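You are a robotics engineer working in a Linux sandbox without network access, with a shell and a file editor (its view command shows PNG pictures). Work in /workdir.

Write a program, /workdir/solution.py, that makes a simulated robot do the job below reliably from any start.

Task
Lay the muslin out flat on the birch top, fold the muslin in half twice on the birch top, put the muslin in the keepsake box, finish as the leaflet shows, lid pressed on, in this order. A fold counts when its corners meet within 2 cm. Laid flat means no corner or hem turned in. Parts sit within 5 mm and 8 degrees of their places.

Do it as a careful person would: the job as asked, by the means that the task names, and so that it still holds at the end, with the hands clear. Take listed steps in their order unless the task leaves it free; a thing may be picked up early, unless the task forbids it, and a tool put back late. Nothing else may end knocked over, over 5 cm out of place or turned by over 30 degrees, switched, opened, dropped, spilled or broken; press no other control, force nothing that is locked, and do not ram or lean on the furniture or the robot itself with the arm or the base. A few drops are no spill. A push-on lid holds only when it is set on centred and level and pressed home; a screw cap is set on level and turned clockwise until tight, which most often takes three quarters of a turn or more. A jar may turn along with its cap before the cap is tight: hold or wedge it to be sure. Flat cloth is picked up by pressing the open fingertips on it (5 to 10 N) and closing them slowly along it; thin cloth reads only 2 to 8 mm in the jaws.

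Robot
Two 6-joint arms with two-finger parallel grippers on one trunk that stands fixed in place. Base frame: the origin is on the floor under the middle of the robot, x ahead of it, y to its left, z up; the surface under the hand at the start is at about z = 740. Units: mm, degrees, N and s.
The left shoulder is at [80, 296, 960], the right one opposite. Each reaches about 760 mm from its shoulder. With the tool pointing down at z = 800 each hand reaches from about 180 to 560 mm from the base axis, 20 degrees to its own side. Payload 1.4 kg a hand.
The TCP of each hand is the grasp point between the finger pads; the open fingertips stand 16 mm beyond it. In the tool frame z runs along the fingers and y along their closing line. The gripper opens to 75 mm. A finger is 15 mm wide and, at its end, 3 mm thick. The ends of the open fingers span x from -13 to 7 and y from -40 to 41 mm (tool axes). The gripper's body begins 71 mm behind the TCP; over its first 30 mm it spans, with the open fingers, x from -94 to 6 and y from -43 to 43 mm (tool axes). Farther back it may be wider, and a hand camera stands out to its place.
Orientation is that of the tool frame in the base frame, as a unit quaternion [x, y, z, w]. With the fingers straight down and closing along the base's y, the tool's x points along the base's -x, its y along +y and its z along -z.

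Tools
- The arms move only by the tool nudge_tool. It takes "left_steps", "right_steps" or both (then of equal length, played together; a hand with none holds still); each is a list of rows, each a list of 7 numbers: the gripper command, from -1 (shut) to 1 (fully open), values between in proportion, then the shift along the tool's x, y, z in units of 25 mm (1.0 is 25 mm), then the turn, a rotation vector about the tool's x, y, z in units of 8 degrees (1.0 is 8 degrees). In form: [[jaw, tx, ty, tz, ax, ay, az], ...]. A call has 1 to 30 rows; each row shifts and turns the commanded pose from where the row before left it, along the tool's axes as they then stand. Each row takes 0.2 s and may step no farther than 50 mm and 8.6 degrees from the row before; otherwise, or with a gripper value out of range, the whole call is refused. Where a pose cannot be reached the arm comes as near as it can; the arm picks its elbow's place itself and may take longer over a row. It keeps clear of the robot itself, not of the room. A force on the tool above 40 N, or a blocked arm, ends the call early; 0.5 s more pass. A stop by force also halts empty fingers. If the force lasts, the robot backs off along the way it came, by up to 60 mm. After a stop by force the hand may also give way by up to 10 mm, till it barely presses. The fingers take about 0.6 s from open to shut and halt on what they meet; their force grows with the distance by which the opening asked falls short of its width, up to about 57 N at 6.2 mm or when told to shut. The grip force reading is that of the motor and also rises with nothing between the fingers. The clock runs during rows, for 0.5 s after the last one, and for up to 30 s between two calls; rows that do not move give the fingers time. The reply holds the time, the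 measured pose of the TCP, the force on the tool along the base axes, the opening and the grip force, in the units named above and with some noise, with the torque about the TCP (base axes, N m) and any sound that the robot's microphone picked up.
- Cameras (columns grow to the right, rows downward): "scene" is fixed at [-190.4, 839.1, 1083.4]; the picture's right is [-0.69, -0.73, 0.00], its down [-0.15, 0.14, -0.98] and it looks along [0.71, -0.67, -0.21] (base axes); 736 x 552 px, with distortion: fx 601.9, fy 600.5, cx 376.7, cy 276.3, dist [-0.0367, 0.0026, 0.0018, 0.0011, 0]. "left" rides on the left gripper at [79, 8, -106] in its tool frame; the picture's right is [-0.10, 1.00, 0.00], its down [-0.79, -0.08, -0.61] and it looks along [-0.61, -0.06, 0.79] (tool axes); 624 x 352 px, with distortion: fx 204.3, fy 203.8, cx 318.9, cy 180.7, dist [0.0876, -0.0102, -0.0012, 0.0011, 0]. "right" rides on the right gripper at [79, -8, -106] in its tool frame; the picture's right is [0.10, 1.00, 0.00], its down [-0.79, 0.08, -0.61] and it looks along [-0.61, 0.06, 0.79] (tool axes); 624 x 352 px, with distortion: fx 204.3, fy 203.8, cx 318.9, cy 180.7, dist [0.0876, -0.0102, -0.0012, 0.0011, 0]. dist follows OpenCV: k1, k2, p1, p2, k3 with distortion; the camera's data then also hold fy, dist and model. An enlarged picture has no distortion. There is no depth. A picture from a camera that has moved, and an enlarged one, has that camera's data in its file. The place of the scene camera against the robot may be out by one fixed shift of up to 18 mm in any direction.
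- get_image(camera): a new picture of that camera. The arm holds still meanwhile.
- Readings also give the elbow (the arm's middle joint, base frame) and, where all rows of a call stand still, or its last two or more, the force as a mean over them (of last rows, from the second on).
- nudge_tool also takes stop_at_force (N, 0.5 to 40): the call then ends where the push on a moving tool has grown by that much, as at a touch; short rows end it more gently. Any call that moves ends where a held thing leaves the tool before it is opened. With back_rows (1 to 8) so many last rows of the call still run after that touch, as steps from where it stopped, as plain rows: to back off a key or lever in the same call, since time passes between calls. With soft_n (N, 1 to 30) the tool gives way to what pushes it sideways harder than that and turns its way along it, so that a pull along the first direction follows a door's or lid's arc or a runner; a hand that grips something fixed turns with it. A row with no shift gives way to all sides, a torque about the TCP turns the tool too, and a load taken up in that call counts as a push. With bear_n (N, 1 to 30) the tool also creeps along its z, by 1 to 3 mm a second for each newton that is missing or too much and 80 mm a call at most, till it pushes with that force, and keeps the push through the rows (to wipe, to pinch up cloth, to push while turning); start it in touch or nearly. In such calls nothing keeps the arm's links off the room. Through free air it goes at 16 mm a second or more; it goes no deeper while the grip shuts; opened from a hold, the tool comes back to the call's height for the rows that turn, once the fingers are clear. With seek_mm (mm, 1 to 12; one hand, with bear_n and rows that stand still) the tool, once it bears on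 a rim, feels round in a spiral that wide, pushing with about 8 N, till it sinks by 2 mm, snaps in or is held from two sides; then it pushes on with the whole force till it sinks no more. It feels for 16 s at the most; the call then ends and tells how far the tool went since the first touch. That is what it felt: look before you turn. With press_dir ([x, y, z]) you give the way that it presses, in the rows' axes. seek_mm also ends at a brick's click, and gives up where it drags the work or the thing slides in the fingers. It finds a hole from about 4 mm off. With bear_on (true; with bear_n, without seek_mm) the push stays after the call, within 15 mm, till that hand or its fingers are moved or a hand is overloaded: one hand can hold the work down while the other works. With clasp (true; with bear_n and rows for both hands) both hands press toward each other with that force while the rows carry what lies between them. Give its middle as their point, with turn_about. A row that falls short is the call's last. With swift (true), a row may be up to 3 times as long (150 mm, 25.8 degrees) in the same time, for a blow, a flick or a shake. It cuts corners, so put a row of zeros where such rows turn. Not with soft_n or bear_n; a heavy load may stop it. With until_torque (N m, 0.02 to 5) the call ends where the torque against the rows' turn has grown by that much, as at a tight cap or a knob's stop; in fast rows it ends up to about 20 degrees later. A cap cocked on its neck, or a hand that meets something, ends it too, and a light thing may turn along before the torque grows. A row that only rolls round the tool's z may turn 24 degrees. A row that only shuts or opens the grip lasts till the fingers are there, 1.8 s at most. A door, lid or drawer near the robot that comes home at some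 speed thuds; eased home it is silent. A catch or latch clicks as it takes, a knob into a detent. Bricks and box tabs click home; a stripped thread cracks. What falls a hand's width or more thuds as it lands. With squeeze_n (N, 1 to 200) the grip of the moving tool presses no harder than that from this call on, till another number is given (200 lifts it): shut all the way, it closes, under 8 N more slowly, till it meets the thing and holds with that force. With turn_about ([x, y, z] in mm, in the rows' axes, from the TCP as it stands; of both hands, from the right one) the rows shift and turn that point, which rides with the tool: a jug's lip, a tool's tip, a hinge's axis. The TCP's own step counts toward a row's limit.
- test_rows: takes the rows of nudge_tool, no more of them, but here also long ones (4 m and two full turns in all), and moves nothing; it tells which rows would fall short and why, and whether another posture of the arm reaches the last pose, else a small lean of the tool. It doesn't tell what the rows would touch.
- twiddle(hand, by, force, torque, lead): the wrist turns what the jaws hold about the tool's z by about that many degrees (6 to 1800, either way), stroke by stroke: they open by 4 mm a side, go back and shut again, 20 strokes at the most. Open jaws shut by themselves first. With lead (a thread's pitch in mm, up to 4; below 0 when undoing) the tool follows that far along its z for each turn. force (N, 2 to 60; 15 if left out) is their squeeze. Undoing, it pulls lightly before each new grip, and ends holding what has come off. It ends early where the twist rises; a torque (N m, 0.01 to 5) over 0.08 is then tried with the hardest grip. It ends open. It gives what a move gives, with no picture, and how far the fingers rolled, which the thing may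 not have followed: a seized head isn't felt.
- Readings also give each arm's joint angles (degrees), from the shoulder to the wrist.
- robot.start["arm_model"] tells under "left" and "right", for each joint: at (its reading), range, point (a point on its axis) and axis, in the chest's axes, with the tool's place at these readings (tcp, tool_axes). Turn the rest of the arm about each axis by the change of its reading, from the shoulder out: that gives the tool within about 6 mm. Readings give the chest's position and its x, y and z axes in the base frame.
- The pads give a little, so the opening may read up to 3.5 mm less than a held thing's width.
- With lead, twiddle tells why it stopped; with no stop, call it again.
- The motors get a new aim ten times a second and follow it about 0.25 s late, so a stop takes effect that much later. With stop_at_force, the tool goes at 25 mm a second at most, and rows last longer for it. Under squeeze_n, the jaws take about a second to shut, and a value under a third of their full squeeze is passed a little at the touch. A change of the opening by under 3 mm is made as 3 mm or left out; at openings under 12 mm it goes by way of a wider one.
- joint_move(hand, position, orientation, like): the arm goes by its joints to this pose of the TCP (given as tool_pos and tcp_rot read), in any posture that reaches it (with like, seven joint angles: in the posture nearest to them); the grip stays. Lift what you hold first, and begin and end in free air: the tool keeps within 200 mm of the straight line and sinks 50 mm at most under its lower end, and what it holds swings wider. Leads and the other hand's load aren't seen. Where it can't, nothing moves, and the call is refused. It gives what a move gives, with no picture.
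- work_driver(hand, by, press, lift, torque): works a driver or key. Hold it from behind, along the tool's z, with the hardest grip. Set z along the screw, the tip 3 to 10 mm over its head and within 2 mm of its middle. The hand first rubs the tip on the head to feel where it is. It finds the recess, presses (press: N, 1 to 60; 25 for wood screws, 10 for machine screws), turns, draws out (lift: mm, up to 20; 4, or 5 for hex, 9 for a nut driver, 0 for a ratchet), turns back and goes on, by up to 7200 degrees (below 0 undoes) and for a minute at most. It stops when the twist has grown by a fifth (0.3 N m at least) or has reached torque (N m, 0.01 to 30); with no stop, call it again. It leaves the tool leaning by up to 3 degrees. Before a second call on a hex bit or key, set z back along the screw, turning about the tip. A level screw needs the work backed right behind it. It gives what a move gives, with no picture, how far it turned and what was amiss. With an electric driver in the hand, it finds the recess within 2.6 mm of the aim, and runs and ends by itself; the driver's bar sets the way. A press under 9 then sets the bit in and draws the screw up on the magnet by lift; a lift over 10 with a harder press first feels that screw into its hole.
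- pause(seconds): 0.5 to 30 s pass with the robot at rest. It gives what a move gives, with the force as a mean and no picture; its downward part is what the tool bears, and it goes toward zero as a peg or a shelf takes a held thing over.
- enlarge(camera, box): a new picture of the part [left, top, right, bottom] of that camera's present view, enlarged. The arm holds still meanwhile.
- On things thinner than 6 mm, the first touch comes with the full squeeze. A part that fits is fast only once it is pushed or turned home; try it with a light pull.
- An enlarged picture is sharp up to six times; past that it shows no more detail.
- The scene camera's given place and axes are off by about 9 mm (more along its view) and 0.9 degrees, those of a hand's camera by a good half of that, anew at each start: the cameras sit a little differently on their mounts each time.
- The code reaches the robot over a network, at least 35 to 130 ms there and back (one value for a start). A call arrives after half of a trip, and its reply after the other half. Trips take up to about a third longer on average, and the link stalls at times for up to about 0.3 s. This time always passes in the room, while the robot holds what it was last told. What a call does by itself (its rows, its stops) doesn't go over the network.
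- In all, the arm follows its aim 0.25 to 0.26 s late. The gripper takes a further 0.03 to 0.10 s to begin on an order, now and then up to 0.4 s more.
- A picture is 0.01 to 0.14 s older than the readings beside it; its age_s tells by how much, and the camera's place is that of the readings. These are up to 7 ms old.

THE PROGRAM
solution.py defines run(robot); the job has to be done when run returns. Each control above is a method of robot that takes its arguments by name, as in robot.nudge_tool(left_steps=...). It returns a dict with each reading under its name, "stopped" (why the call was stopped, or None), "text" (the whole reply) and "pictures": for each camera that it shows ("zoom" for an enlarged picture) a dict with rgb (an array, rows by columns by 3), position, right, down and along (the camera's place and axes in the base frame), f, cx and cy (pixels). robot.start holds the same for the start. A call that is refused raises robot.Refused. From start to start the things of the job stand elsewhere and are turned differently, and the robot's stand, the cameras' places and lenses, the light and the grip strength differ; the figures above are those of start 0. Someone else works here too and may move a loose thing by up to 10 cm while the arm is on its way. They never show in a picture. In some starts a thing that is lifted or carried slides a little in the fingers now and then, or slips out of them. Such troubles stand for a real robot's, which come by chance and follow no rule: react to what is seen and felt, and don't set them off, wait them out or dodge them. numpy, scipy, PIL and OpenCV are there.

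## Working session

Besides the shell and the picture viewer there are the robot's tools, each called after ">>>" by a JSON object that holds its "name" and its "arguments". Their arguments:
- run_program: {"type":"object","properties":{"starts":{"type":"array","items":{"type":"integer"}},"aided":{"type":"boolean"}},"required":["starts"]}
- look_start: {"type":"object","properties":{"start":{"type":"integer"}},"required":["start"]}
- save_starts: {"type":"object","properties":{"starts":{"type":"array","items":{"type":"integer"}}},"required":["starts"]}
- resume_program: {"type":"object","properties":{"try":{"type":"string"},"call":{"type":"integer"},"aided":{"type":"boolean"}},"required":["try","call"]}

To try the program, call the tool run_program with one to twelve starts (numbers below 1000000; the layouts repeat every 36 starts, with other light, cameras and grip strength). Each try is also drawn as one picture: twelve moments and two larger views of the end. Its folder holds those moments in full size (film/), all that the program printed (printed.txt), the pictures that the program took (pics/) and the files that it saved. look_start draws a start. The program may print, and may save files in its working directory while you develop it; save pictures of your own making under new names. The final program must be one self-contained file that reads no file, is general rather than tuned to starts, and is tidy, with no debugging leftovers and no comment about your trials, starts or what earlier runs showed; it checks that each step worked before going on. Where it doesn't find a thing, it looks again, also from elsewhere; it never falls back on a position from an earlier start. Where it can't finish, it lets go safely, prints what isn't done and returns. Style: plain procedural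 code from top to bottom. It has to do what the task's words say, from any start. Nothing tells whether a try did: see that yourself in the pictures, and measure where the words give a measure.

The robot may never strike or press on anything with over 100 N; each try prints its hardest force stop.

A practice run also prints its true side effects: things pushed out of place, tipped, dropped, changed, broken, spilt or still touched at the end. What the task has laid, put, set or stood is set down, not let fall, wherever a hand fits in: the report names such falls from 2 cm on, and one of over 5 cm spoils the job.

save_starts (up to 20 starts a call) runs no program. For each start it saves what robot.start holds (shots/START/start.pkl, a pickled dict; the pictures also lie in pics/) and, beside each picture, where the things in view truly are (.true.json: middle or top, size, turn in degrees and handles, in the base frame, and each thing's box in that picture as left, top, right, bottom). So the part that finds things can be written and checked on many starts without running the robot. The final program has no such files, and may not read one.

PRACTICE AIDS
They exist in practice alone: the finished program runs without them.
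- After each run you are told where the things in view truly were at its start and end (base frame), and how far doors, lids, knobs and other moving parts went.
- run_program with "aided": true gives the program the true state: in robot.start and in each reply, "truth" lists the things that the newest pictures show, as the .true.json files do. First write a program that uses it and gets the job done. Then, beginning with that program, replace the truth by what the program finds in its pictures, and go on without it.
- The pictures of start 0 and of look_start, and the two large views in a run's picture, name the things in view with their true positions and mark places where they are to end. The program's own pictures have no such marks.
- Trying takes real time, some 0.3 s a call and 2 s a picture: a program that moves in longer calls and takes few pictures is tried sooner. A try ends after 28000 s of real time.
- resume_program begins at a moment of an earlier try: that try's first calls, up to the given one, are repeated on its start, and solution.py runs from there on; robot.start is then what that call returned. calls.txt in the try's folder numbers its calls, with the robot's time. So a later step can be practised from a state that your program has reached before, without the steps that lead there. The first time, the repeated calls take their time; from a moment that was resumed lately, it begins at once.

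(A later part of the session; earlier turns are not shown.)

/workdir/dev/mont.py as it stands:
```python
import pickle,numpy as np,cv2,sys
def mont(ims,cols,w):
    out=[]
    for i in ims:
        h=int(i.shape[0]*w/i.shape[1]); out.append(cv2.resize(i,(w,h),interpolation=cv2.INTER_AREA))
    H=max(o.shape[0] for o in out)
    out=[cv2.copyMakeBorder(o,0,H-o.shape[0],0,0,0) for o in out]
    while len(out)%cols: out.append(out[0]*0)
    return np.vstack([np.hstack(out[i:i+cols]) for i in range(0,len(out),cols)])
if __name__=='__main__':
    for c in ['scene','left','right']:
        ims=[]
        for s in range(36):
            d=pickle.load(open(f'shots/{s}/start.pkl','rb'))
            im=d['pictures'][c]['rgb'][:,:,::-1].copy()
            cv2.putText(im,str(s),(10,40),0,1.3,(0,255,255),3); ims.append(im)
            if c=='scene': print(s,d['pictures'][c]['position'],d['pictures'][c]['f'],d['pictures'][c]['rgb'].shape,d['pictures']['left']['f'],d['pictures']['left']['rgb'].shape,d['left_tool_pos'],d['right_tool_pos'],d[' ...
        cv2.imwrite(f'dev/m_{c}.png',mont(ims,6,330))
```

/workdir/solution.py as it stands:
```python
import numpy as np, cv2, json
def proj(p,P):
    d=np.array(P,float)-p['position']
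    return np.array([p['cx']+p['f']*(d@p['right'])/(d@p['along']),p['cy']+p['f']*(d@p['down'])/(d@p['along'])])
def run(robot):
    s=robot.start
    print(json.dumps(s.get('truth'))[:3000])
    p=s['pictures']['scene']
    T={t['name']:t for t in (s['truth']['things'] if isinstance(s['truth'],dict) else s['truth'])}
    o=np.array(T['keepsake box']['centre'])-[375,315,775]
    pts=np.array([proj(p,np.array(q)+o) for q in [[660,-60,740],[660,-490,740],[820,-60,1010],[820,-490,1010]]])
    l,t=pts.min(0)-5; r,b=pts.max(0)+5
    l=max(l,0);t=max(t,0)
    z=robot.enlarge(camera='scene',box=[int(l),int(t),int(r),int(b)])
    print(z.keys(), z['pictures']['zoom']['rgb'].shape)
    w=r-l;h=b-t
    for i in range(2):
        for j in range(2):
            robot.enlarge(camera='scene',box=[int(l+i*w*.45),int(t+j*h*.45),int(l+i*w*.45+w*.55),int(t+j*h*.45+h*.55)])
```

View /workdir/dev/a.png

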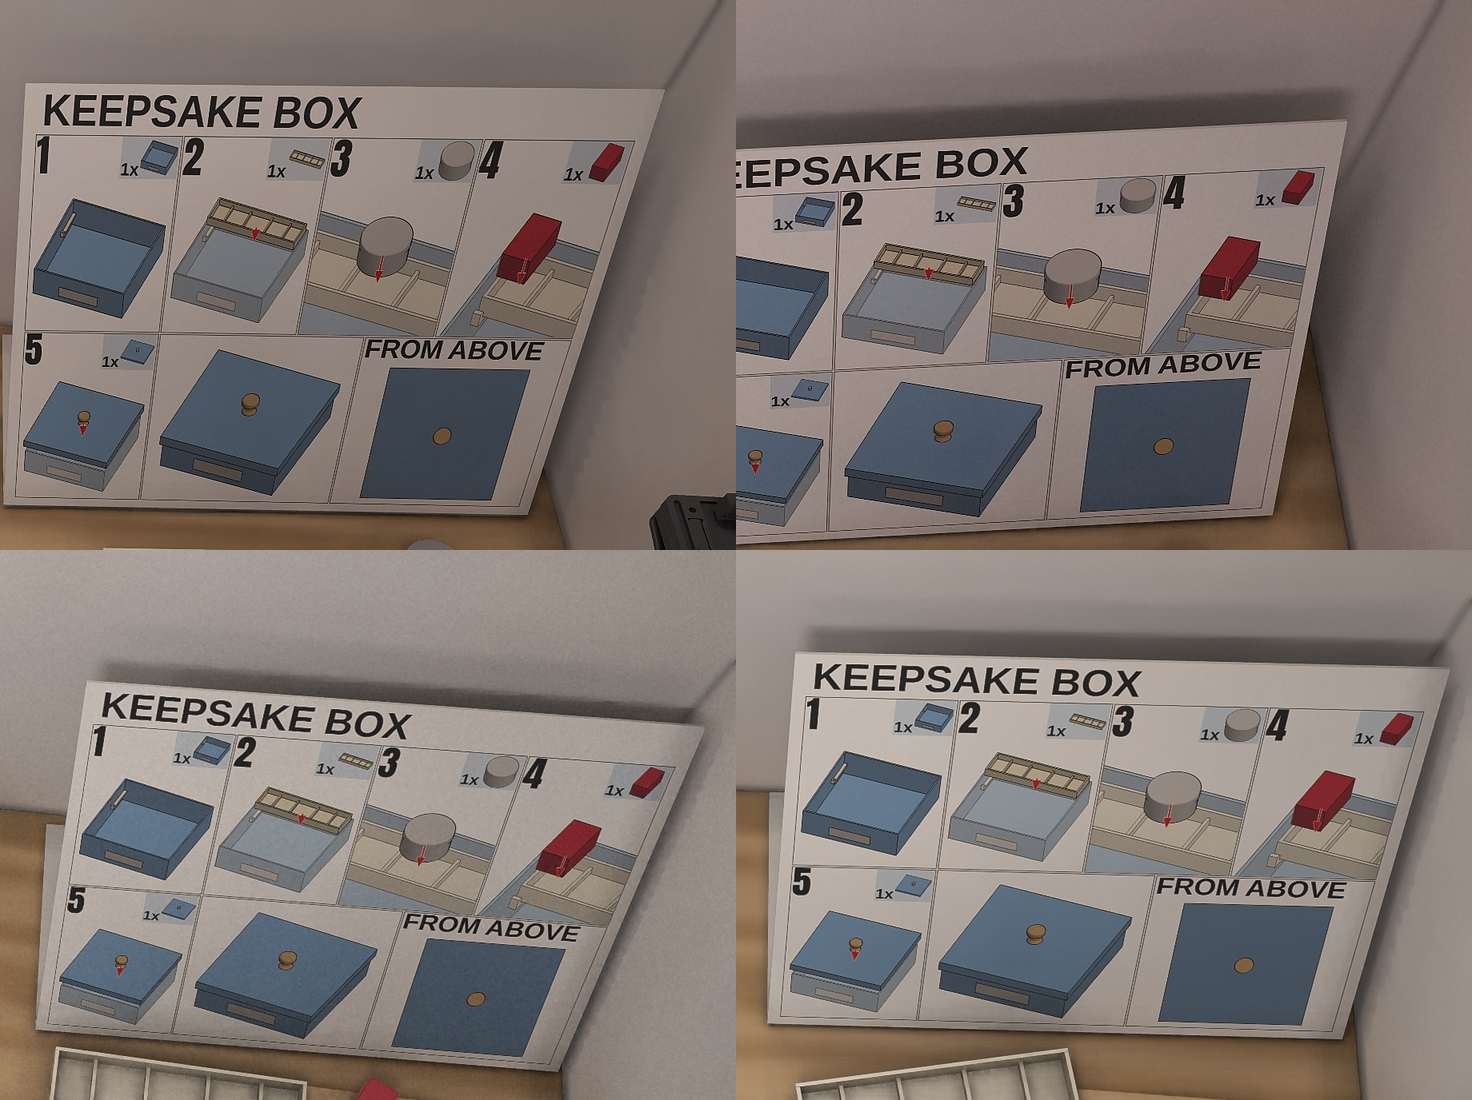

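View /workdir/dev/b.png

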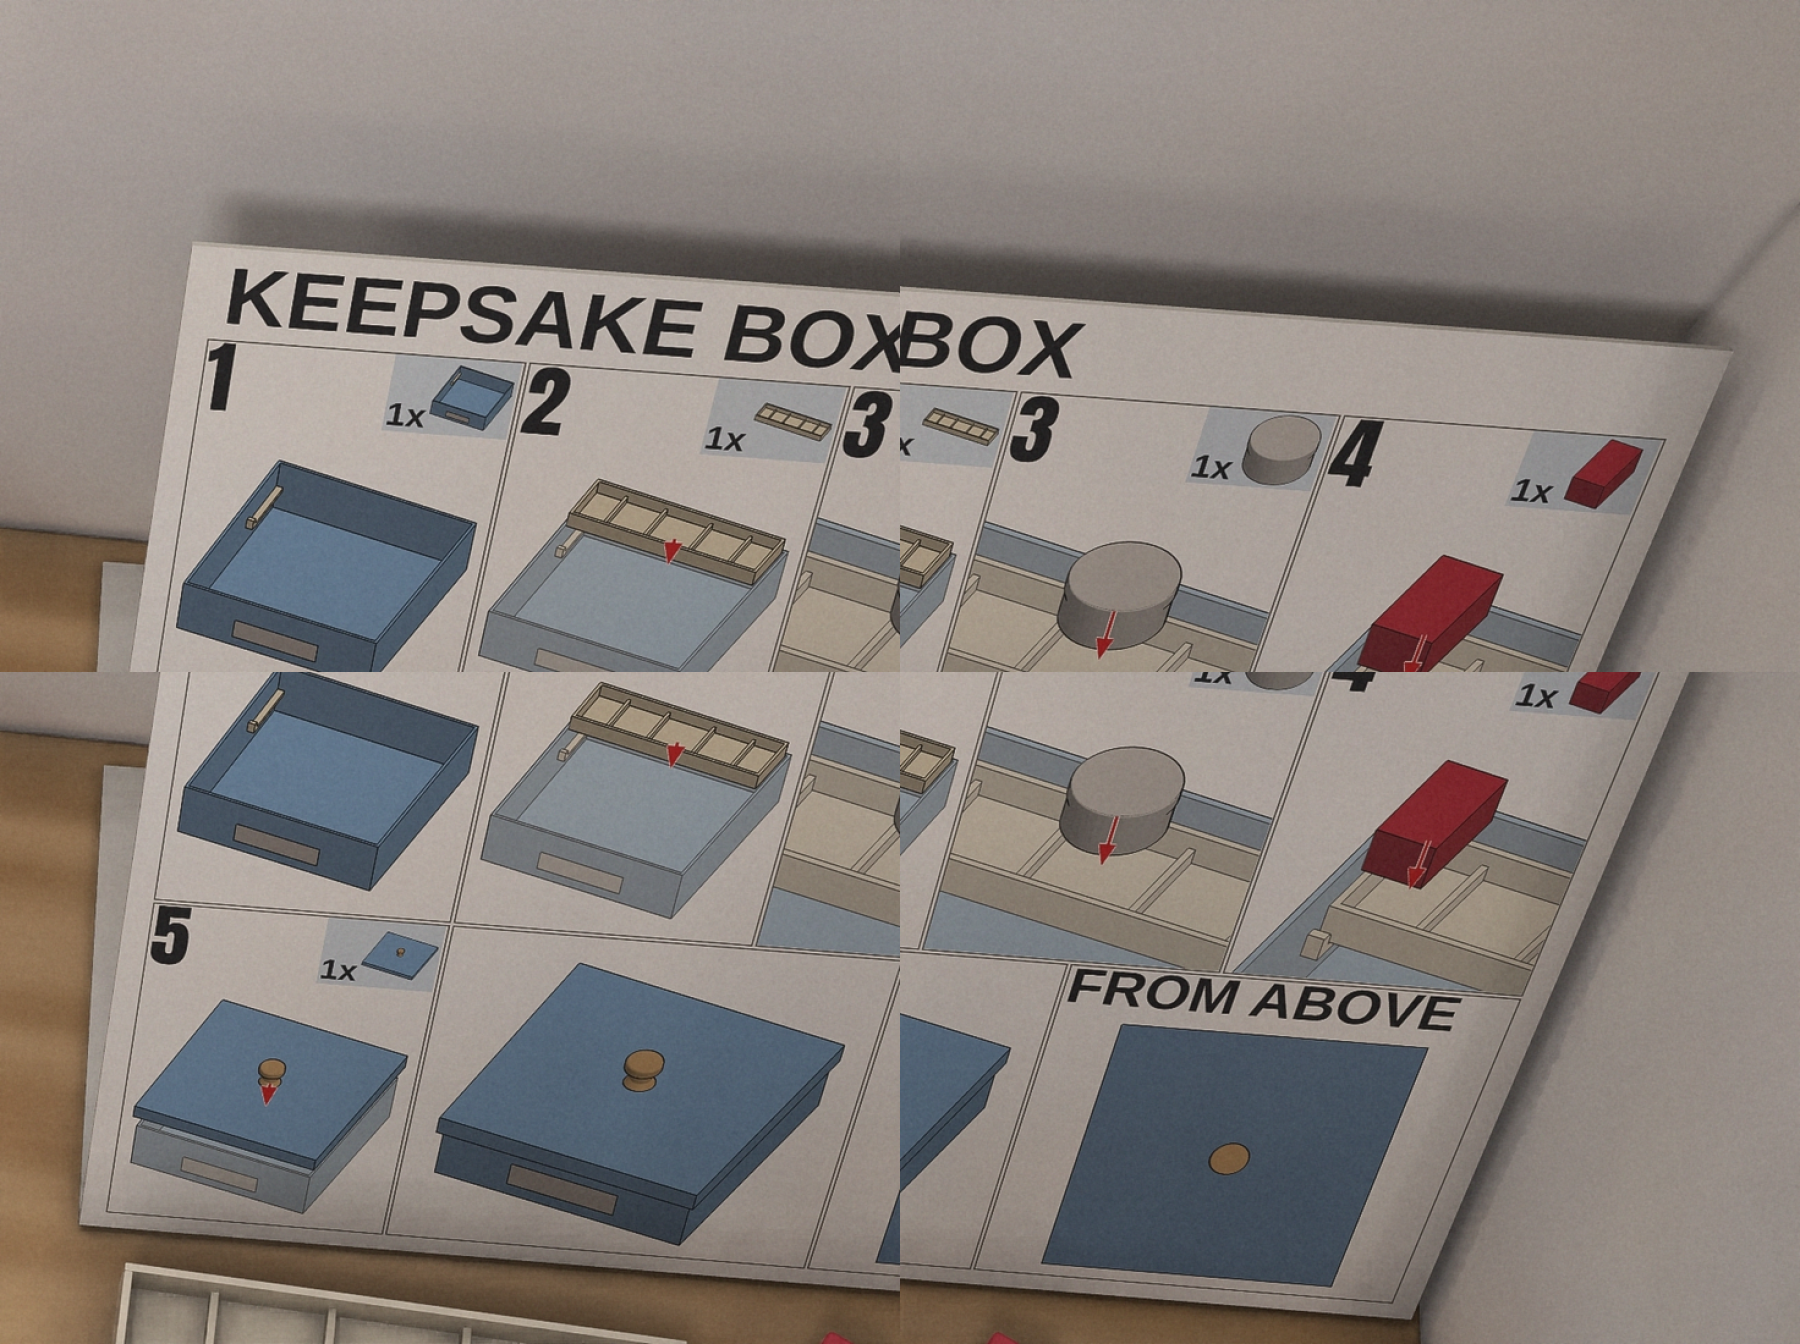

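View /workdir/runs/004_start17/film.png

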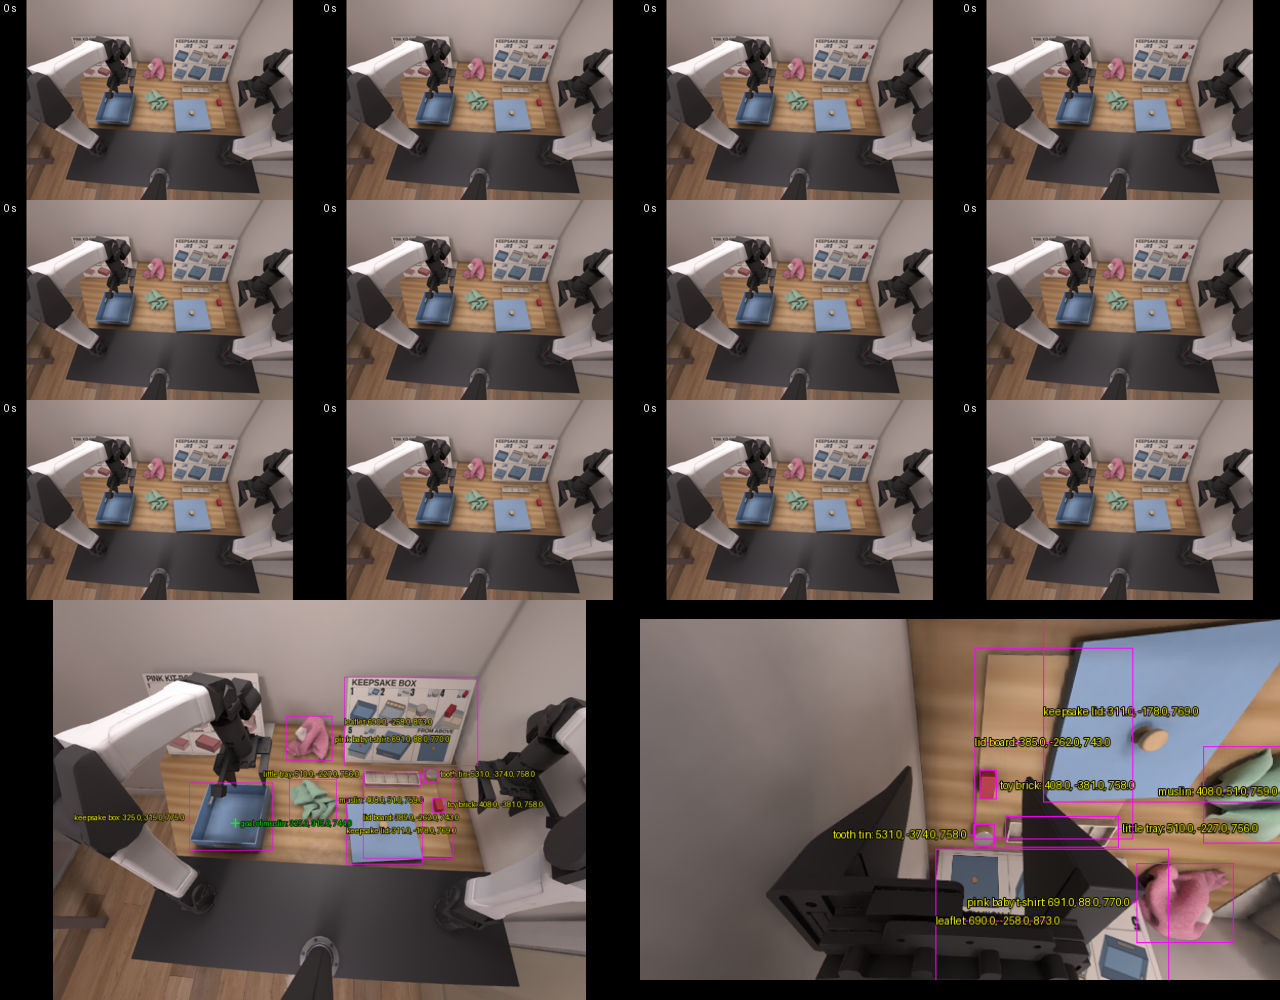

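```bash
cd /workdir
cat > dev/lib0.py <<'E'
import numpy as np, cv2, json, pickle, time
from scipy.spatial.transform import Rotation as Rot
np.set_printoptions(precision=1, suppress=True, linewidth=200)
LOG=[]
DOWN=np.diag([-1.,1,-1])
def rz(a): return Rot.from_euler('z',a,degrees=True).as_matrix()
def ry(a): return Rot.from_euler('y',a,degrees=True).as_matrix()
def rx(a): return Rot.from_euler('x',a,degrees=True).as_matrix()
def ori(yaw=0,tilt=0,side=0): return rz(yaw)@ry(-tilt)@rx(side)@DOWN
def pose(r,h): return np.array(r[h+'_tool_pos'],float),Rot.from_quat(r[h+'_tcp_rot']).as_matrix()
def rows_between(p0,R0,p1,R1,jaw,step=40,turn=8,n=None):
    rv=Rot.from_matrix(R0.T@R1).as_rotvec(degrees=True)
    n=n or max(1,int(np.ceil(max(np.linalg.norm(p1-p0)/step,np.linalg.norm(rv)/turn))))
    out=[];R=R0
    for i in range(n):
        out.append([jaw,*(R.T@(p1-p0)/n/25),*(rv/n/8)]); R=R@Rot.from_rotvec(rv/n,degrees=True).as_matrix()
    return [[float(v) for v in r] for r in out]
def call(robot,name,**k):
    t=time.time()
    r=getattr(robot,name)(**k)
    e={a:b for a,b in r.items() if a!='pictures'}
    e['pictures']={c:{a:b for a,b in p.items() if a!='rgb'} for c,p in r.get('pictures',{}).items()}
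    LOG.append((name,k,e,time.time()-t))
    return r
def save(): pickle.dump(LOG,open('log.pkl','wb'))
E
cat dev/lib0.py > solution.py; cat >> solution.py <<'E'
def run(robot):
    try: main(robot)
    finally: save()
def main(robot):
    r=robot.start
    h='left'
    p,R=pose(r,h)
    print(p)
    for i in range(3):
        r=call(robot,'nudge_tool',left_steps=[[1,0,0,0,0,0,0]]); print(pose(r,h)[0],r['left_wrist_force'])
    print(r['text'],r.keys(),r['pictures'].keys())
    for i in range(8):
        r=call(robot,'nudge_tool',left_steps=[[1,0,0.04,0,0,0,0]]); print('y+1',pose(r,h)[0],r['left_wrist_force'])
    for i in range(8):
        r=call(robot,'nudge_tool',left_steps=[[1,0,-0.04,0,0,0,0]]); print('y-1',pose(r,h)[0],r['left_wrist_force'])
    cp,cR=p,R
    rng=np.random.default_rng(0)
    for P,o in [((400,315,900),(0,0)),((400,315,900),(0,-25)),((400,315,1000),(0,-15)),((330,315,900),(0,0)),((450,200,900),(40,0)),((450,400,900),(-40,0)),((400,315,860),(0,10)),((400,315,900),(90,0)),((400,315,900),(0,0)),((400,315,900),(-90,0)),((400,315,900),(0,0)),((300,100,900),(30,0)),((400,315,900),(0,0))]:
        P=np.array(P,float);Q=ori(*o)
        r=call(robot,'nudge_tool',left_steps=rows_between(cp,cR,P,Q,1)+[[1,0,0,0,0,0,0]]*2); cp,cR=P,Q
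        p,R=pose(r,h)
        print(P,o,'err',p-P,Rot.from_matrix(R@Q.T).as_rotvec(degrees=True),r['left_wrist_force'],r['stopped'],r['left_joint angles'],r['time_s'],LOG[-1][-1])
        g=call(robot,'get_image',camera='left'); print(LOG[-1][-1])
    print(g['text'],g.keys())
    print(r['text'])
    z=call(robot,'enlarge',camera='left',box=[200,100,440,236]); print(z['text'],LOG[-1][-1],LOG[-1][2]['pictures'])
    z=call(robot,'enlarge',camera='left',box=[0,0,624,352]); print(z['text'],LOG[-1][-1],LOG[-1][2]['pictures'])
    z=call(robot,'enlarge',camera='left',box=[200,50,400,250]); print(z['text'],LOG[-1][-1],LOG[-1][2]['pictures'])
    r=call(robot,'nudge_tool',left_steps=[[-1,0,0,0,0,0,0]]); print(r['text'])
    z=call(robot,'enlarge',camera='left',box=[200,100,440,236])
    r=call(robot,'test_rows',left_steps=[[-1,-20,0,0,0,0,0]]); print(r['text'])
E
```

```text
(no output)
```

>>> {"name": "run_program", "arguments": {"starts": [0]}}

```text
start 0: the program ran to its end; ended at 48 s after 51 calls; force stops 0; side effects: none; picture: runs/005_start0/film.png
truly, at the start (base frame, mm): muslin middle [444.0, 51.0, 758.0], its own corners [[354.0, 88.0, 747.0], [394.0, 5.0, 741.0], [508.0, -1.0, 742.0], [453.0, 124.0, 741.0]], 21% lying open; birch top top [536.0, -5.0, 740.0], turned -90.0 degrees; keepsake box inside top [375.0, 315.0, 744.0], turned -90.0 degrees; little tray middle [563.0, -230.0, 756.0], turned -98.0 degrees; tooth tin middle [582.0, -390.0, 757.0], turned 61.0 degrees; toy brick middle [463.0, -378.0, 758.0], turned -91.0 degrees; keepsake lid middle [376.0, -148.0, 769.0], turned -102.0 degrees; room light switch middle [300.0, -483.0, 1150.0], slid to -0.0 (shut 0.0, open 4.0); keepsake box middle [375.0, 315.0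, 775.0], turned -90.0 degrees; lid board middle [434.0, -245.0, 743.0], turned -98.0 degrees
truly, at the end (base frame, mm): muslin middle [443.0, 51.0, 758.0], its own corners [[352.0, 84.0, 746.0], [394.0, 5.0, 741.0], [508.0, -1.0, 742.0], [452.0, 119.0, 741.0]], 21% lying open; birch top top [536.0, -5.0, 740.0], turned -90.0 degrees; keepsake box inside top [359.0, 222.0, 744.0], turned -65.0 degrees; little tray middle [563.0, -230.0, 756.0], turned -98.0 degrees; tooth tin middle [582.0, -390.0, 757.0], turned 61.0 degrees; toy brick middle [463.0, -378.0, 758.0], turned -91.0 degrees; keepsake lid middle [376.0, -148.0, 769.0], turned -102.0 degrees; keepsake box middle [359.0, 222.0, 775.0], turned -65.0 degrees; room light switch middle [300.0, -483.0, 1150.0], slid to -0.0 (shut 0.0, open 4.0); lid board middle [434.0, -245.0, 743.0], turned -98.0 degrees; leaflet middle [749.0, 470.0, 873.0], turned -90.0 degrees; pink baby t-shirt middle [741.0, 88.0, 770.0], its own corners (two of the hem, then the upper outer ends) [[681.0, 52.0, 742.0], [722.0, 73.0, 741.0], [817.0, 38.0, 744.0], [698.0, 179.0, 741.0]], the middle of its top edge [816.0, 132.0, 749.0], 24% lying open; pink kit box left lid wing middle [540.0, 247.0, 411.0], turned to 0.0 degrees (shut 90.0, open 0.0)
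truly, parts that move: room light switch slides from 0 (shut) to 4 (open) mm: -0 at the start, -0 to -0 on the way, -0 at the end; pink kit box left back ear turns from 90 (shut) to 0 (open) degrees: 0 at the start, 0 to 0 on the way, 0 at the end; pink kit box left lid wing turns from 90 (shut) to 0 (open) degrees: 0 at the start, 0 to 0 on the way, 0 at the end; pink kit box left side turns from 90 (shut) to 0 (open) degrees: -0 at the start, -0 to -0 on the way, -0 at the end; pink kit box lid flap turns from 90 (shut) to 0 (open) degrees: 0 at the start, 0 to 0 on the way, 0 at the end; pink kit box lid turns from 90 (shut) to 0 (open) degrees: -0 at the start, -0 to -0 on the way, -0 at the end
width: 75.0
left_grip_force: 0.1
left_joint angles: [-1.4, 32.3, 0.0, 100.7, 48.1, 89.4, -1.2]
left_elbow: [220.9, 304.0, 1182.9]
right_tool_pos: [286.6, -422.4, 967.9]
right_tcp_rot: [0.001, 1.0, -0.005, -0.005]
right_wrist_force: [0.2, 0.1, 0.2]
right_mean force: [0.03, -0.06, 0.12]
right_ft_torque: [0.01, 0.01, 0.02]
right_gripper_width: 75.0
right_grip_force: 0.0
right_joint angles: [-23.9, 5.8, 0.0, 101.3, 73.2, 90.7, -23.8]
right_elbow: [103.0, -319.0, 1223.0]
left joints allow a turn about the tool's z of: [120.0, -120.0]
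chest position: [-0.1, 0.0, 959.9]
chest axes: [[1.0, 0.0, 0.0], [0.0, 1.0, 0.0], [0.0, 0.0, 1.0]]
2.60 times; it has an f, cx and cy of its own 0.4433588981628418 {'zoom': {'position': array([314.2, 315.5, 928.2]), 'right': array([ 0.1,  1. , -0. ]), 'down': array([ 0.8, -0.1,  0.6]), 'along': array([ 0.6, -0.1, -0.8]), 'f': 530.5, 'cx': 309.7, 'cy': 206.8, 'age_s': 0.115}}
1.05 times; it has an f, cx and cy of its own 0.40198421478271484 {'zoom': {'position': array([314.2, 315.5, 928.2]), 'right': array([ 0.1,  1. , -0. ]), 'down': array([ 0.8, -0.1,  0.6]), 'along': array([ 0.6, -0.1, -0.8]), 'f': 213.8, 'cx': 318.4, 'cy': 178.8, 'age_s': 0.119}}
1.79 times; it has an f, cx and cy of its own 0.40122246742248535 {'zoom': {'position': array([314.2, 315.5, 928.2]), 'right': array([ 0.1,  1. , -0. ]), 'down': array([ 0.8, -0.1,  0.6]), 'along': array([ 0.6, -0.1, -0.8]), 'f': 366.0, 'cx': 344.1, 'cy': 226.7, 'age_s': 0.132}}
time_s: 48.3
left_tool_pos: [394.0, 310.9, 821.0]
left_tcp_rot: [-0.001, 1.0, -0.003, -0.009]
left_wrist_force: [-0.4, -1.4, -1.0]
left_mean force: [-2.82, -0.82, 0.5]
left_ft_torque: [-0.01, -0.01, -0.03]
left_gripper_width: 0.0
left_grip_force: 42.6
left_joint angles: [-1.8, 32.5, 0.0, 100.3, 48.2, 89.6, -1.7]
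left_elbow: [221.9, 305.1, 1183.1]
right_tool_pos: [286.6, -422.4, 967.9]
right_tcp_rot: [0.001, 1.0, -0.005, -0.005]
right_wrist_force: [-1.1, -0.1, -0.1]
right_mean force: [-0.39, -0.03, -0.12]
right_ft_torque: [0.02, 0.01, 0.0]
right_gripper_width: 75.0
right_grip_force: 0.0
right_joint angles: [-23.9, 5.8, 0.0, 101.3, 73.2, 90.7, -23.8]
right_elbow: [103.0, -319.0, 1223.0]
left joints allow a turn about the tool's z of: [120.0, -120.0]
chest position: [-0.1, 0.0, 959.9]
chest axes: [[1.0, 0.0, 0.0], [0.0, 1.0, 0.0], [0.0, 0.0, 1.0]]
left hand would fall short: row 1 (row 1: joint 4 at its end (1 is at the shoulder); short by 356.0 mm and 0.0 degrees; no clear posture reaches the last pose from here)
```

```bash
cd /workdir; ls runs/005_start0; grep -v "^right_\|^chest\|^left_\(elbow\|grip\|ft\)" runs/005_start0/printed.txt | head -90
```

```text
calls.txt
film
film.png
log.pkl
pics
printed.txt
solution.py
[319.4 233.7 969.6]
[319.5 233.9 969.6] [0.5, -0.2, 1.1]
[319.5 233.9 969.6] [-0.7, 0.7, 0.4]
[319.5 233.9 969.6] [-0.7, 0.4, -0.4]
time_s: 2.4
left_tool_pos: [319.5, 233.9, 969.6]
left_tcp_rot: [0.0, 1.0, 0.002, 0.002]
left_wrist_force: [-0.7, 0.4, -0.4]
left_mean force: [0.2, 0.13, -0.03]
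left_joint angles: [12.4, 8.3, 0.0, 98.1, 73.5, 90.2, 12.4]
left joints allow a turn about the tool's z of: [140.0, -110.0]
y+1 [319.6 234.1 969.4] [1.5, -1.0, 1.2]
y+1 [319.7 234.6 969.4] [0.7, 0.3, -0.6]
y+1 [319.8 235.1 969.3] [1.0, -0.7, 1.4]
y+1 [319.9 235.5 969.3] [1.3, -2.1, 1.7]
y+1 [320.2 236.6 969.6] [2.9, -2.0, 0.5]
y+1 [320.4 237.6 969.4] [0.6, -1.2, 0.4]
y+1 [320.4 237.6 969.4] [1.2, -2.5, 1.1]
y+1 [320.7 239.2 969.6] [2.2, -3.2, 1.5]
y-1 [320.7 239.2 969.6] [2.6, -1.3, 0.6]
y-1 [320.5 239.1 969.7] [0.7, -1.3, -0.5]
y-1 [320.3 238.6 969.5] [2.5, 0.3, 1.7]
y-1 [320.2 238.1 969.5] [1.3, -0.3, 1.1]
y-1 [319.9 237.7 969.4] [-0.7, 0.6, -1.5]
y-1 [319.9 237.2 969.3] [1.0, 0.8, 0.2]
y-1 [319.7 236.5 969.4] [1.2, 1.0, 0.8]
y-1 [319.5 235.3 969.4] [-0.3, 2.0, -0.6]
[400. 315. 900.] (0, 0) err [-4.3  1.   0. ] [0.2 0.3 0.2] [-4.7, -0.4, -0.9] None [-2.3, 26.0, 0.0, 90.9, 63.4, 90.2, -2.2] 16.6 1.1477913856506348
0.7985661029815674
[400. 315. 900.] (0, -25) err [-0.2  0.3  1.3] [-0.3 -6.9  0.1] [-1.5, 0.3, 1.2] None [-2.1, 44.8, 0.0, 66.1, 87.2, 90.4, -2.1] 18.1 1.0453639030456543
0.6633400917053223
[ 400.  315. 1000.] (0, -15) err [ -2.7   0.1 -86.5] [-0.2  1.7 -0.1] [10.4, -0.5, 0.6] None [-2.1, 42.2, 0.0, 67.1, 87.3, 90.4, -2.1] 19.0 0.5474631786346436
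0.5206670761108398
[330. 315. 900.] (0, 0) err [ -8.1   0.3 -80.3] [0.1 2.3 0.3] [4.0, -0.3, -0.3] None [-2.8, 20.5, 0.0, 119.5, 42.3, 90.2, -2.5] 20.8 1.2333905696868896
0.5273983478546143
[450. 200. 900.] (40, 0) err [ -8.6   5.5 -78.8] [ 0.4  1.1 -0.4] [-5.2, 1.2, 0.6] None [9.2, 41.1, 0.0, 85.6, 54.6, 90.3, 48.8] 22.9 1.5344748497009277
0.9544901847839355
[450. 400. 900.] (-40, 0) err [ -5.2  -5.9 -82. ] [-0.4  1.6  0. ] [5.1, -1.1, -0.6] None [-9.0, 42.4, 0.0, 84.1, 55.2, 89.8, -49.0] 26.2 1.970207929611206
0.5159144401550293
[400. 315. 860.] (0, 10) err [ -8.    0.4 -83.9] [-0.3  2.2 -0. ] [4.0, 0.4, -1.8] None [-2.7, 30.6, 0.0, 114.6, 27.0, 89.3, -2.6] 28.4 1.6468298435211182
0.8394591808319092
[400. 315. 900.] (90, 0) err [ -5.4  -0.1 -84.4] [ 0.3  1.3 -0.6] [4.3, -0.2, -1.8] None [-9.7, 26.1, 0.0, 111.6, 43.5, 90.5, 79.6] 31.9 4.547096252441406
0.7064006328582764
[400. 315. 900.] (0, 0) err [ -8.    1.5 -79.2] [0.1 0.9 0.7] [-3.7, 0.2, 0.6] None [-2.5, 32.1, 0.0, 100.9, 47.9, 90.2, -1.8] 35.4 3.679386615753174
0.8355848789215088
[400. 315. 900.] (-90, 0) err [ -9.    0.9 -84. ] [-0.   2.1  0.6] [1.9, 1.2, -0.5] None [4.8, 25.4, 0.0, 112.7, 44.0, 89.9, -84.6] 38.8 3.2134954929351807
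0.5738356113433838
[400. 315. 900.] (0, 0) err [ -6.7  -1.2 -78.7] [-0.3  0.8 -0.7] [-3.9, -0.9, 0.3] None [-2.1, 32.1, 0.0, 100.7, 48.0, 89.8, -2.8] 42.3 2.6556568145751953
0.7870488166809082
[300. 100. 900.] (30, 0) err [ -3.6   2.5 -83.2] [ 1.1  0.9 -0.5] [3.5, -0.6, -2.0] None [32.8, 23.5, 0.0, 115.5, 42.3, 90.4, 62.4] 44.5 3.3505475521087646
0.6987583637237549
[400. 315. 900.] (0, 0) err [ -7.2  -7.6 -79.7] [-0.6  1.   0.2] [-3.7, -2.5, 1.3] None [-1.4, 32.3, 0.0, 100.7, 48.1, 89.4, -1.2] 46.8 2.764692544937134
0.6200528144836426
taken dict_keys(['stopped', 'text', 'taken', 'pictures'])
time_s: 46.8
left_tool_pos: [392.8, 307.4, 820.3]
left_tcp_rot: [-0.002, 1.0, -0.005, -0.009]
left_wrist_force: [-3.7, -2.5, 1.3]
left_mean force: [-4.9, -1.54, 0.83]
left_joint angles: [-1.4, 32.3, 0.0, 100.7, 48.1, 89.4, -1.2]
left joints allow a turn about the tool's z of: [120.0, -120.0]
2.60 times; it has an f, cx and cy of its own 0.4433588981628418 {'zoom': {'position': array([314.2, 315.5, 928.2]), 'right': array([ 0.1,  1. , -0. ]), 'down': array([ 0.8, -0.1,  0.6]), 'along': array([ 0.6, -0.1, -0.8]), 'f': 530.5, 'cx': 309.7, 'cy': 206.8, 'age_s': 0.115}}
1.05 times; it has an f, cx and cy of its own 0.40198421478271484 {'zoom': {'position': array([314.2, 315.5, 928.2]), 'right': array([ 0.1,  1. , -0. ]), 'down': array([ 0.8, -0.1,  0.6]), 'along': array([ 0.6, -0.1, -0.8]), 'f': 213.8, 'cx': 318.4, 'cy': 178.8, 'age_s': 0.119}}
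1.79 times; it has an f, cx and cy of its own 0.40122246742248535 {'zoom': {'position': array([314.2, 315.5, 928.2]), 'right': array([ 0.1,  1. , -0. ]), 'down': array([ 0.8, -0.1,  0.6]), 'along': array([ 0.6, -0.1, -0.8]), 'f': 366.0, 'cx': 344.1, 'cy': 226.7, 'age_s': 0.132}}
time_s: 48.3
left_tool_pos: [394.0, 310.9, 821.0]
left_tcp_rot: [-0.001, 1.0, -0.003, -0.009]
left_wrist_force: [-0.4, -1.4, -1.0]
left_mean force: [-2.82, -0.82, 0.5]
left_joint angles: [-1.8, 32.5, 0.0, 100.3, 48.2, 89.6, -1.7]
left joints allow a turn about the tool's z of: [120.0, -120.0]
left hand would fall short: row 1 (row 1: joint 4 at its end (1 is at the shoulder); short by 356.0 mm and 0.0 degrees; no clear posture reaches the last pose from here)
```

```bash
cd /workdir; ls runs/005_start0/pics/*.png | tr '\n' ' '; python3 -c "
import sys; sys.path.insert(0,'dev')
from mont import *
import glob
fs=sorted(glob.glob('runs/005_start0/pics/*.png'))[3:]
ims=[cv2.imread(f) for f in fs]
print([i.shape for i in ims])
cv2.imwrite('dev/a.png',mont([ims[i] for i in [0,1,2,4,5,7,9,11,12,13,14,16]],3,624))
"
```

```text
runs/005_start0/pics/000_left.png runs/005_start0/pics/000_right.png runs/005_start0/pics/000_scene.png runs/005_start0/pics/024_left.png runs/005_start0/pics/026_left.png runs/005_start0/pics/028_left.png runs/005_start0/pics/030_left.png runs/005_start0/pics/033_left.png runs/005_start0/pics/035_left.png runs/005_start0/pics/038_left.png runs/005_start0/pics/040_left.png runs/005_start0/pics/043_left.png runs/005_start0/pics/045_left.png runs/005_start0/pics/048_left.png runs/005_start0/pics/050_left.png runs/005_start0/pics/052_left.png runs/005_start0/pics/053_zoom.png runs/005_start0/pics/054_zoom.png runs/005_start0/pics/055_zoom.png runs/005_start0/pics/058_zoom.png [(352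, 624, 3), (352, 624, 3), (352, 624, 3), (352, 624, 3), (352, 624, 3), (352, 624, 3), (352, 624, 3), (352, 624, 3), (352, 624, 3), (352, 624, 3), (352, 624, 3), (352, 624, 3), (352, 624, 3), (350, 624, 3), (350, 624, 3), (350, 624, 3), (350, 624, 3)]
```

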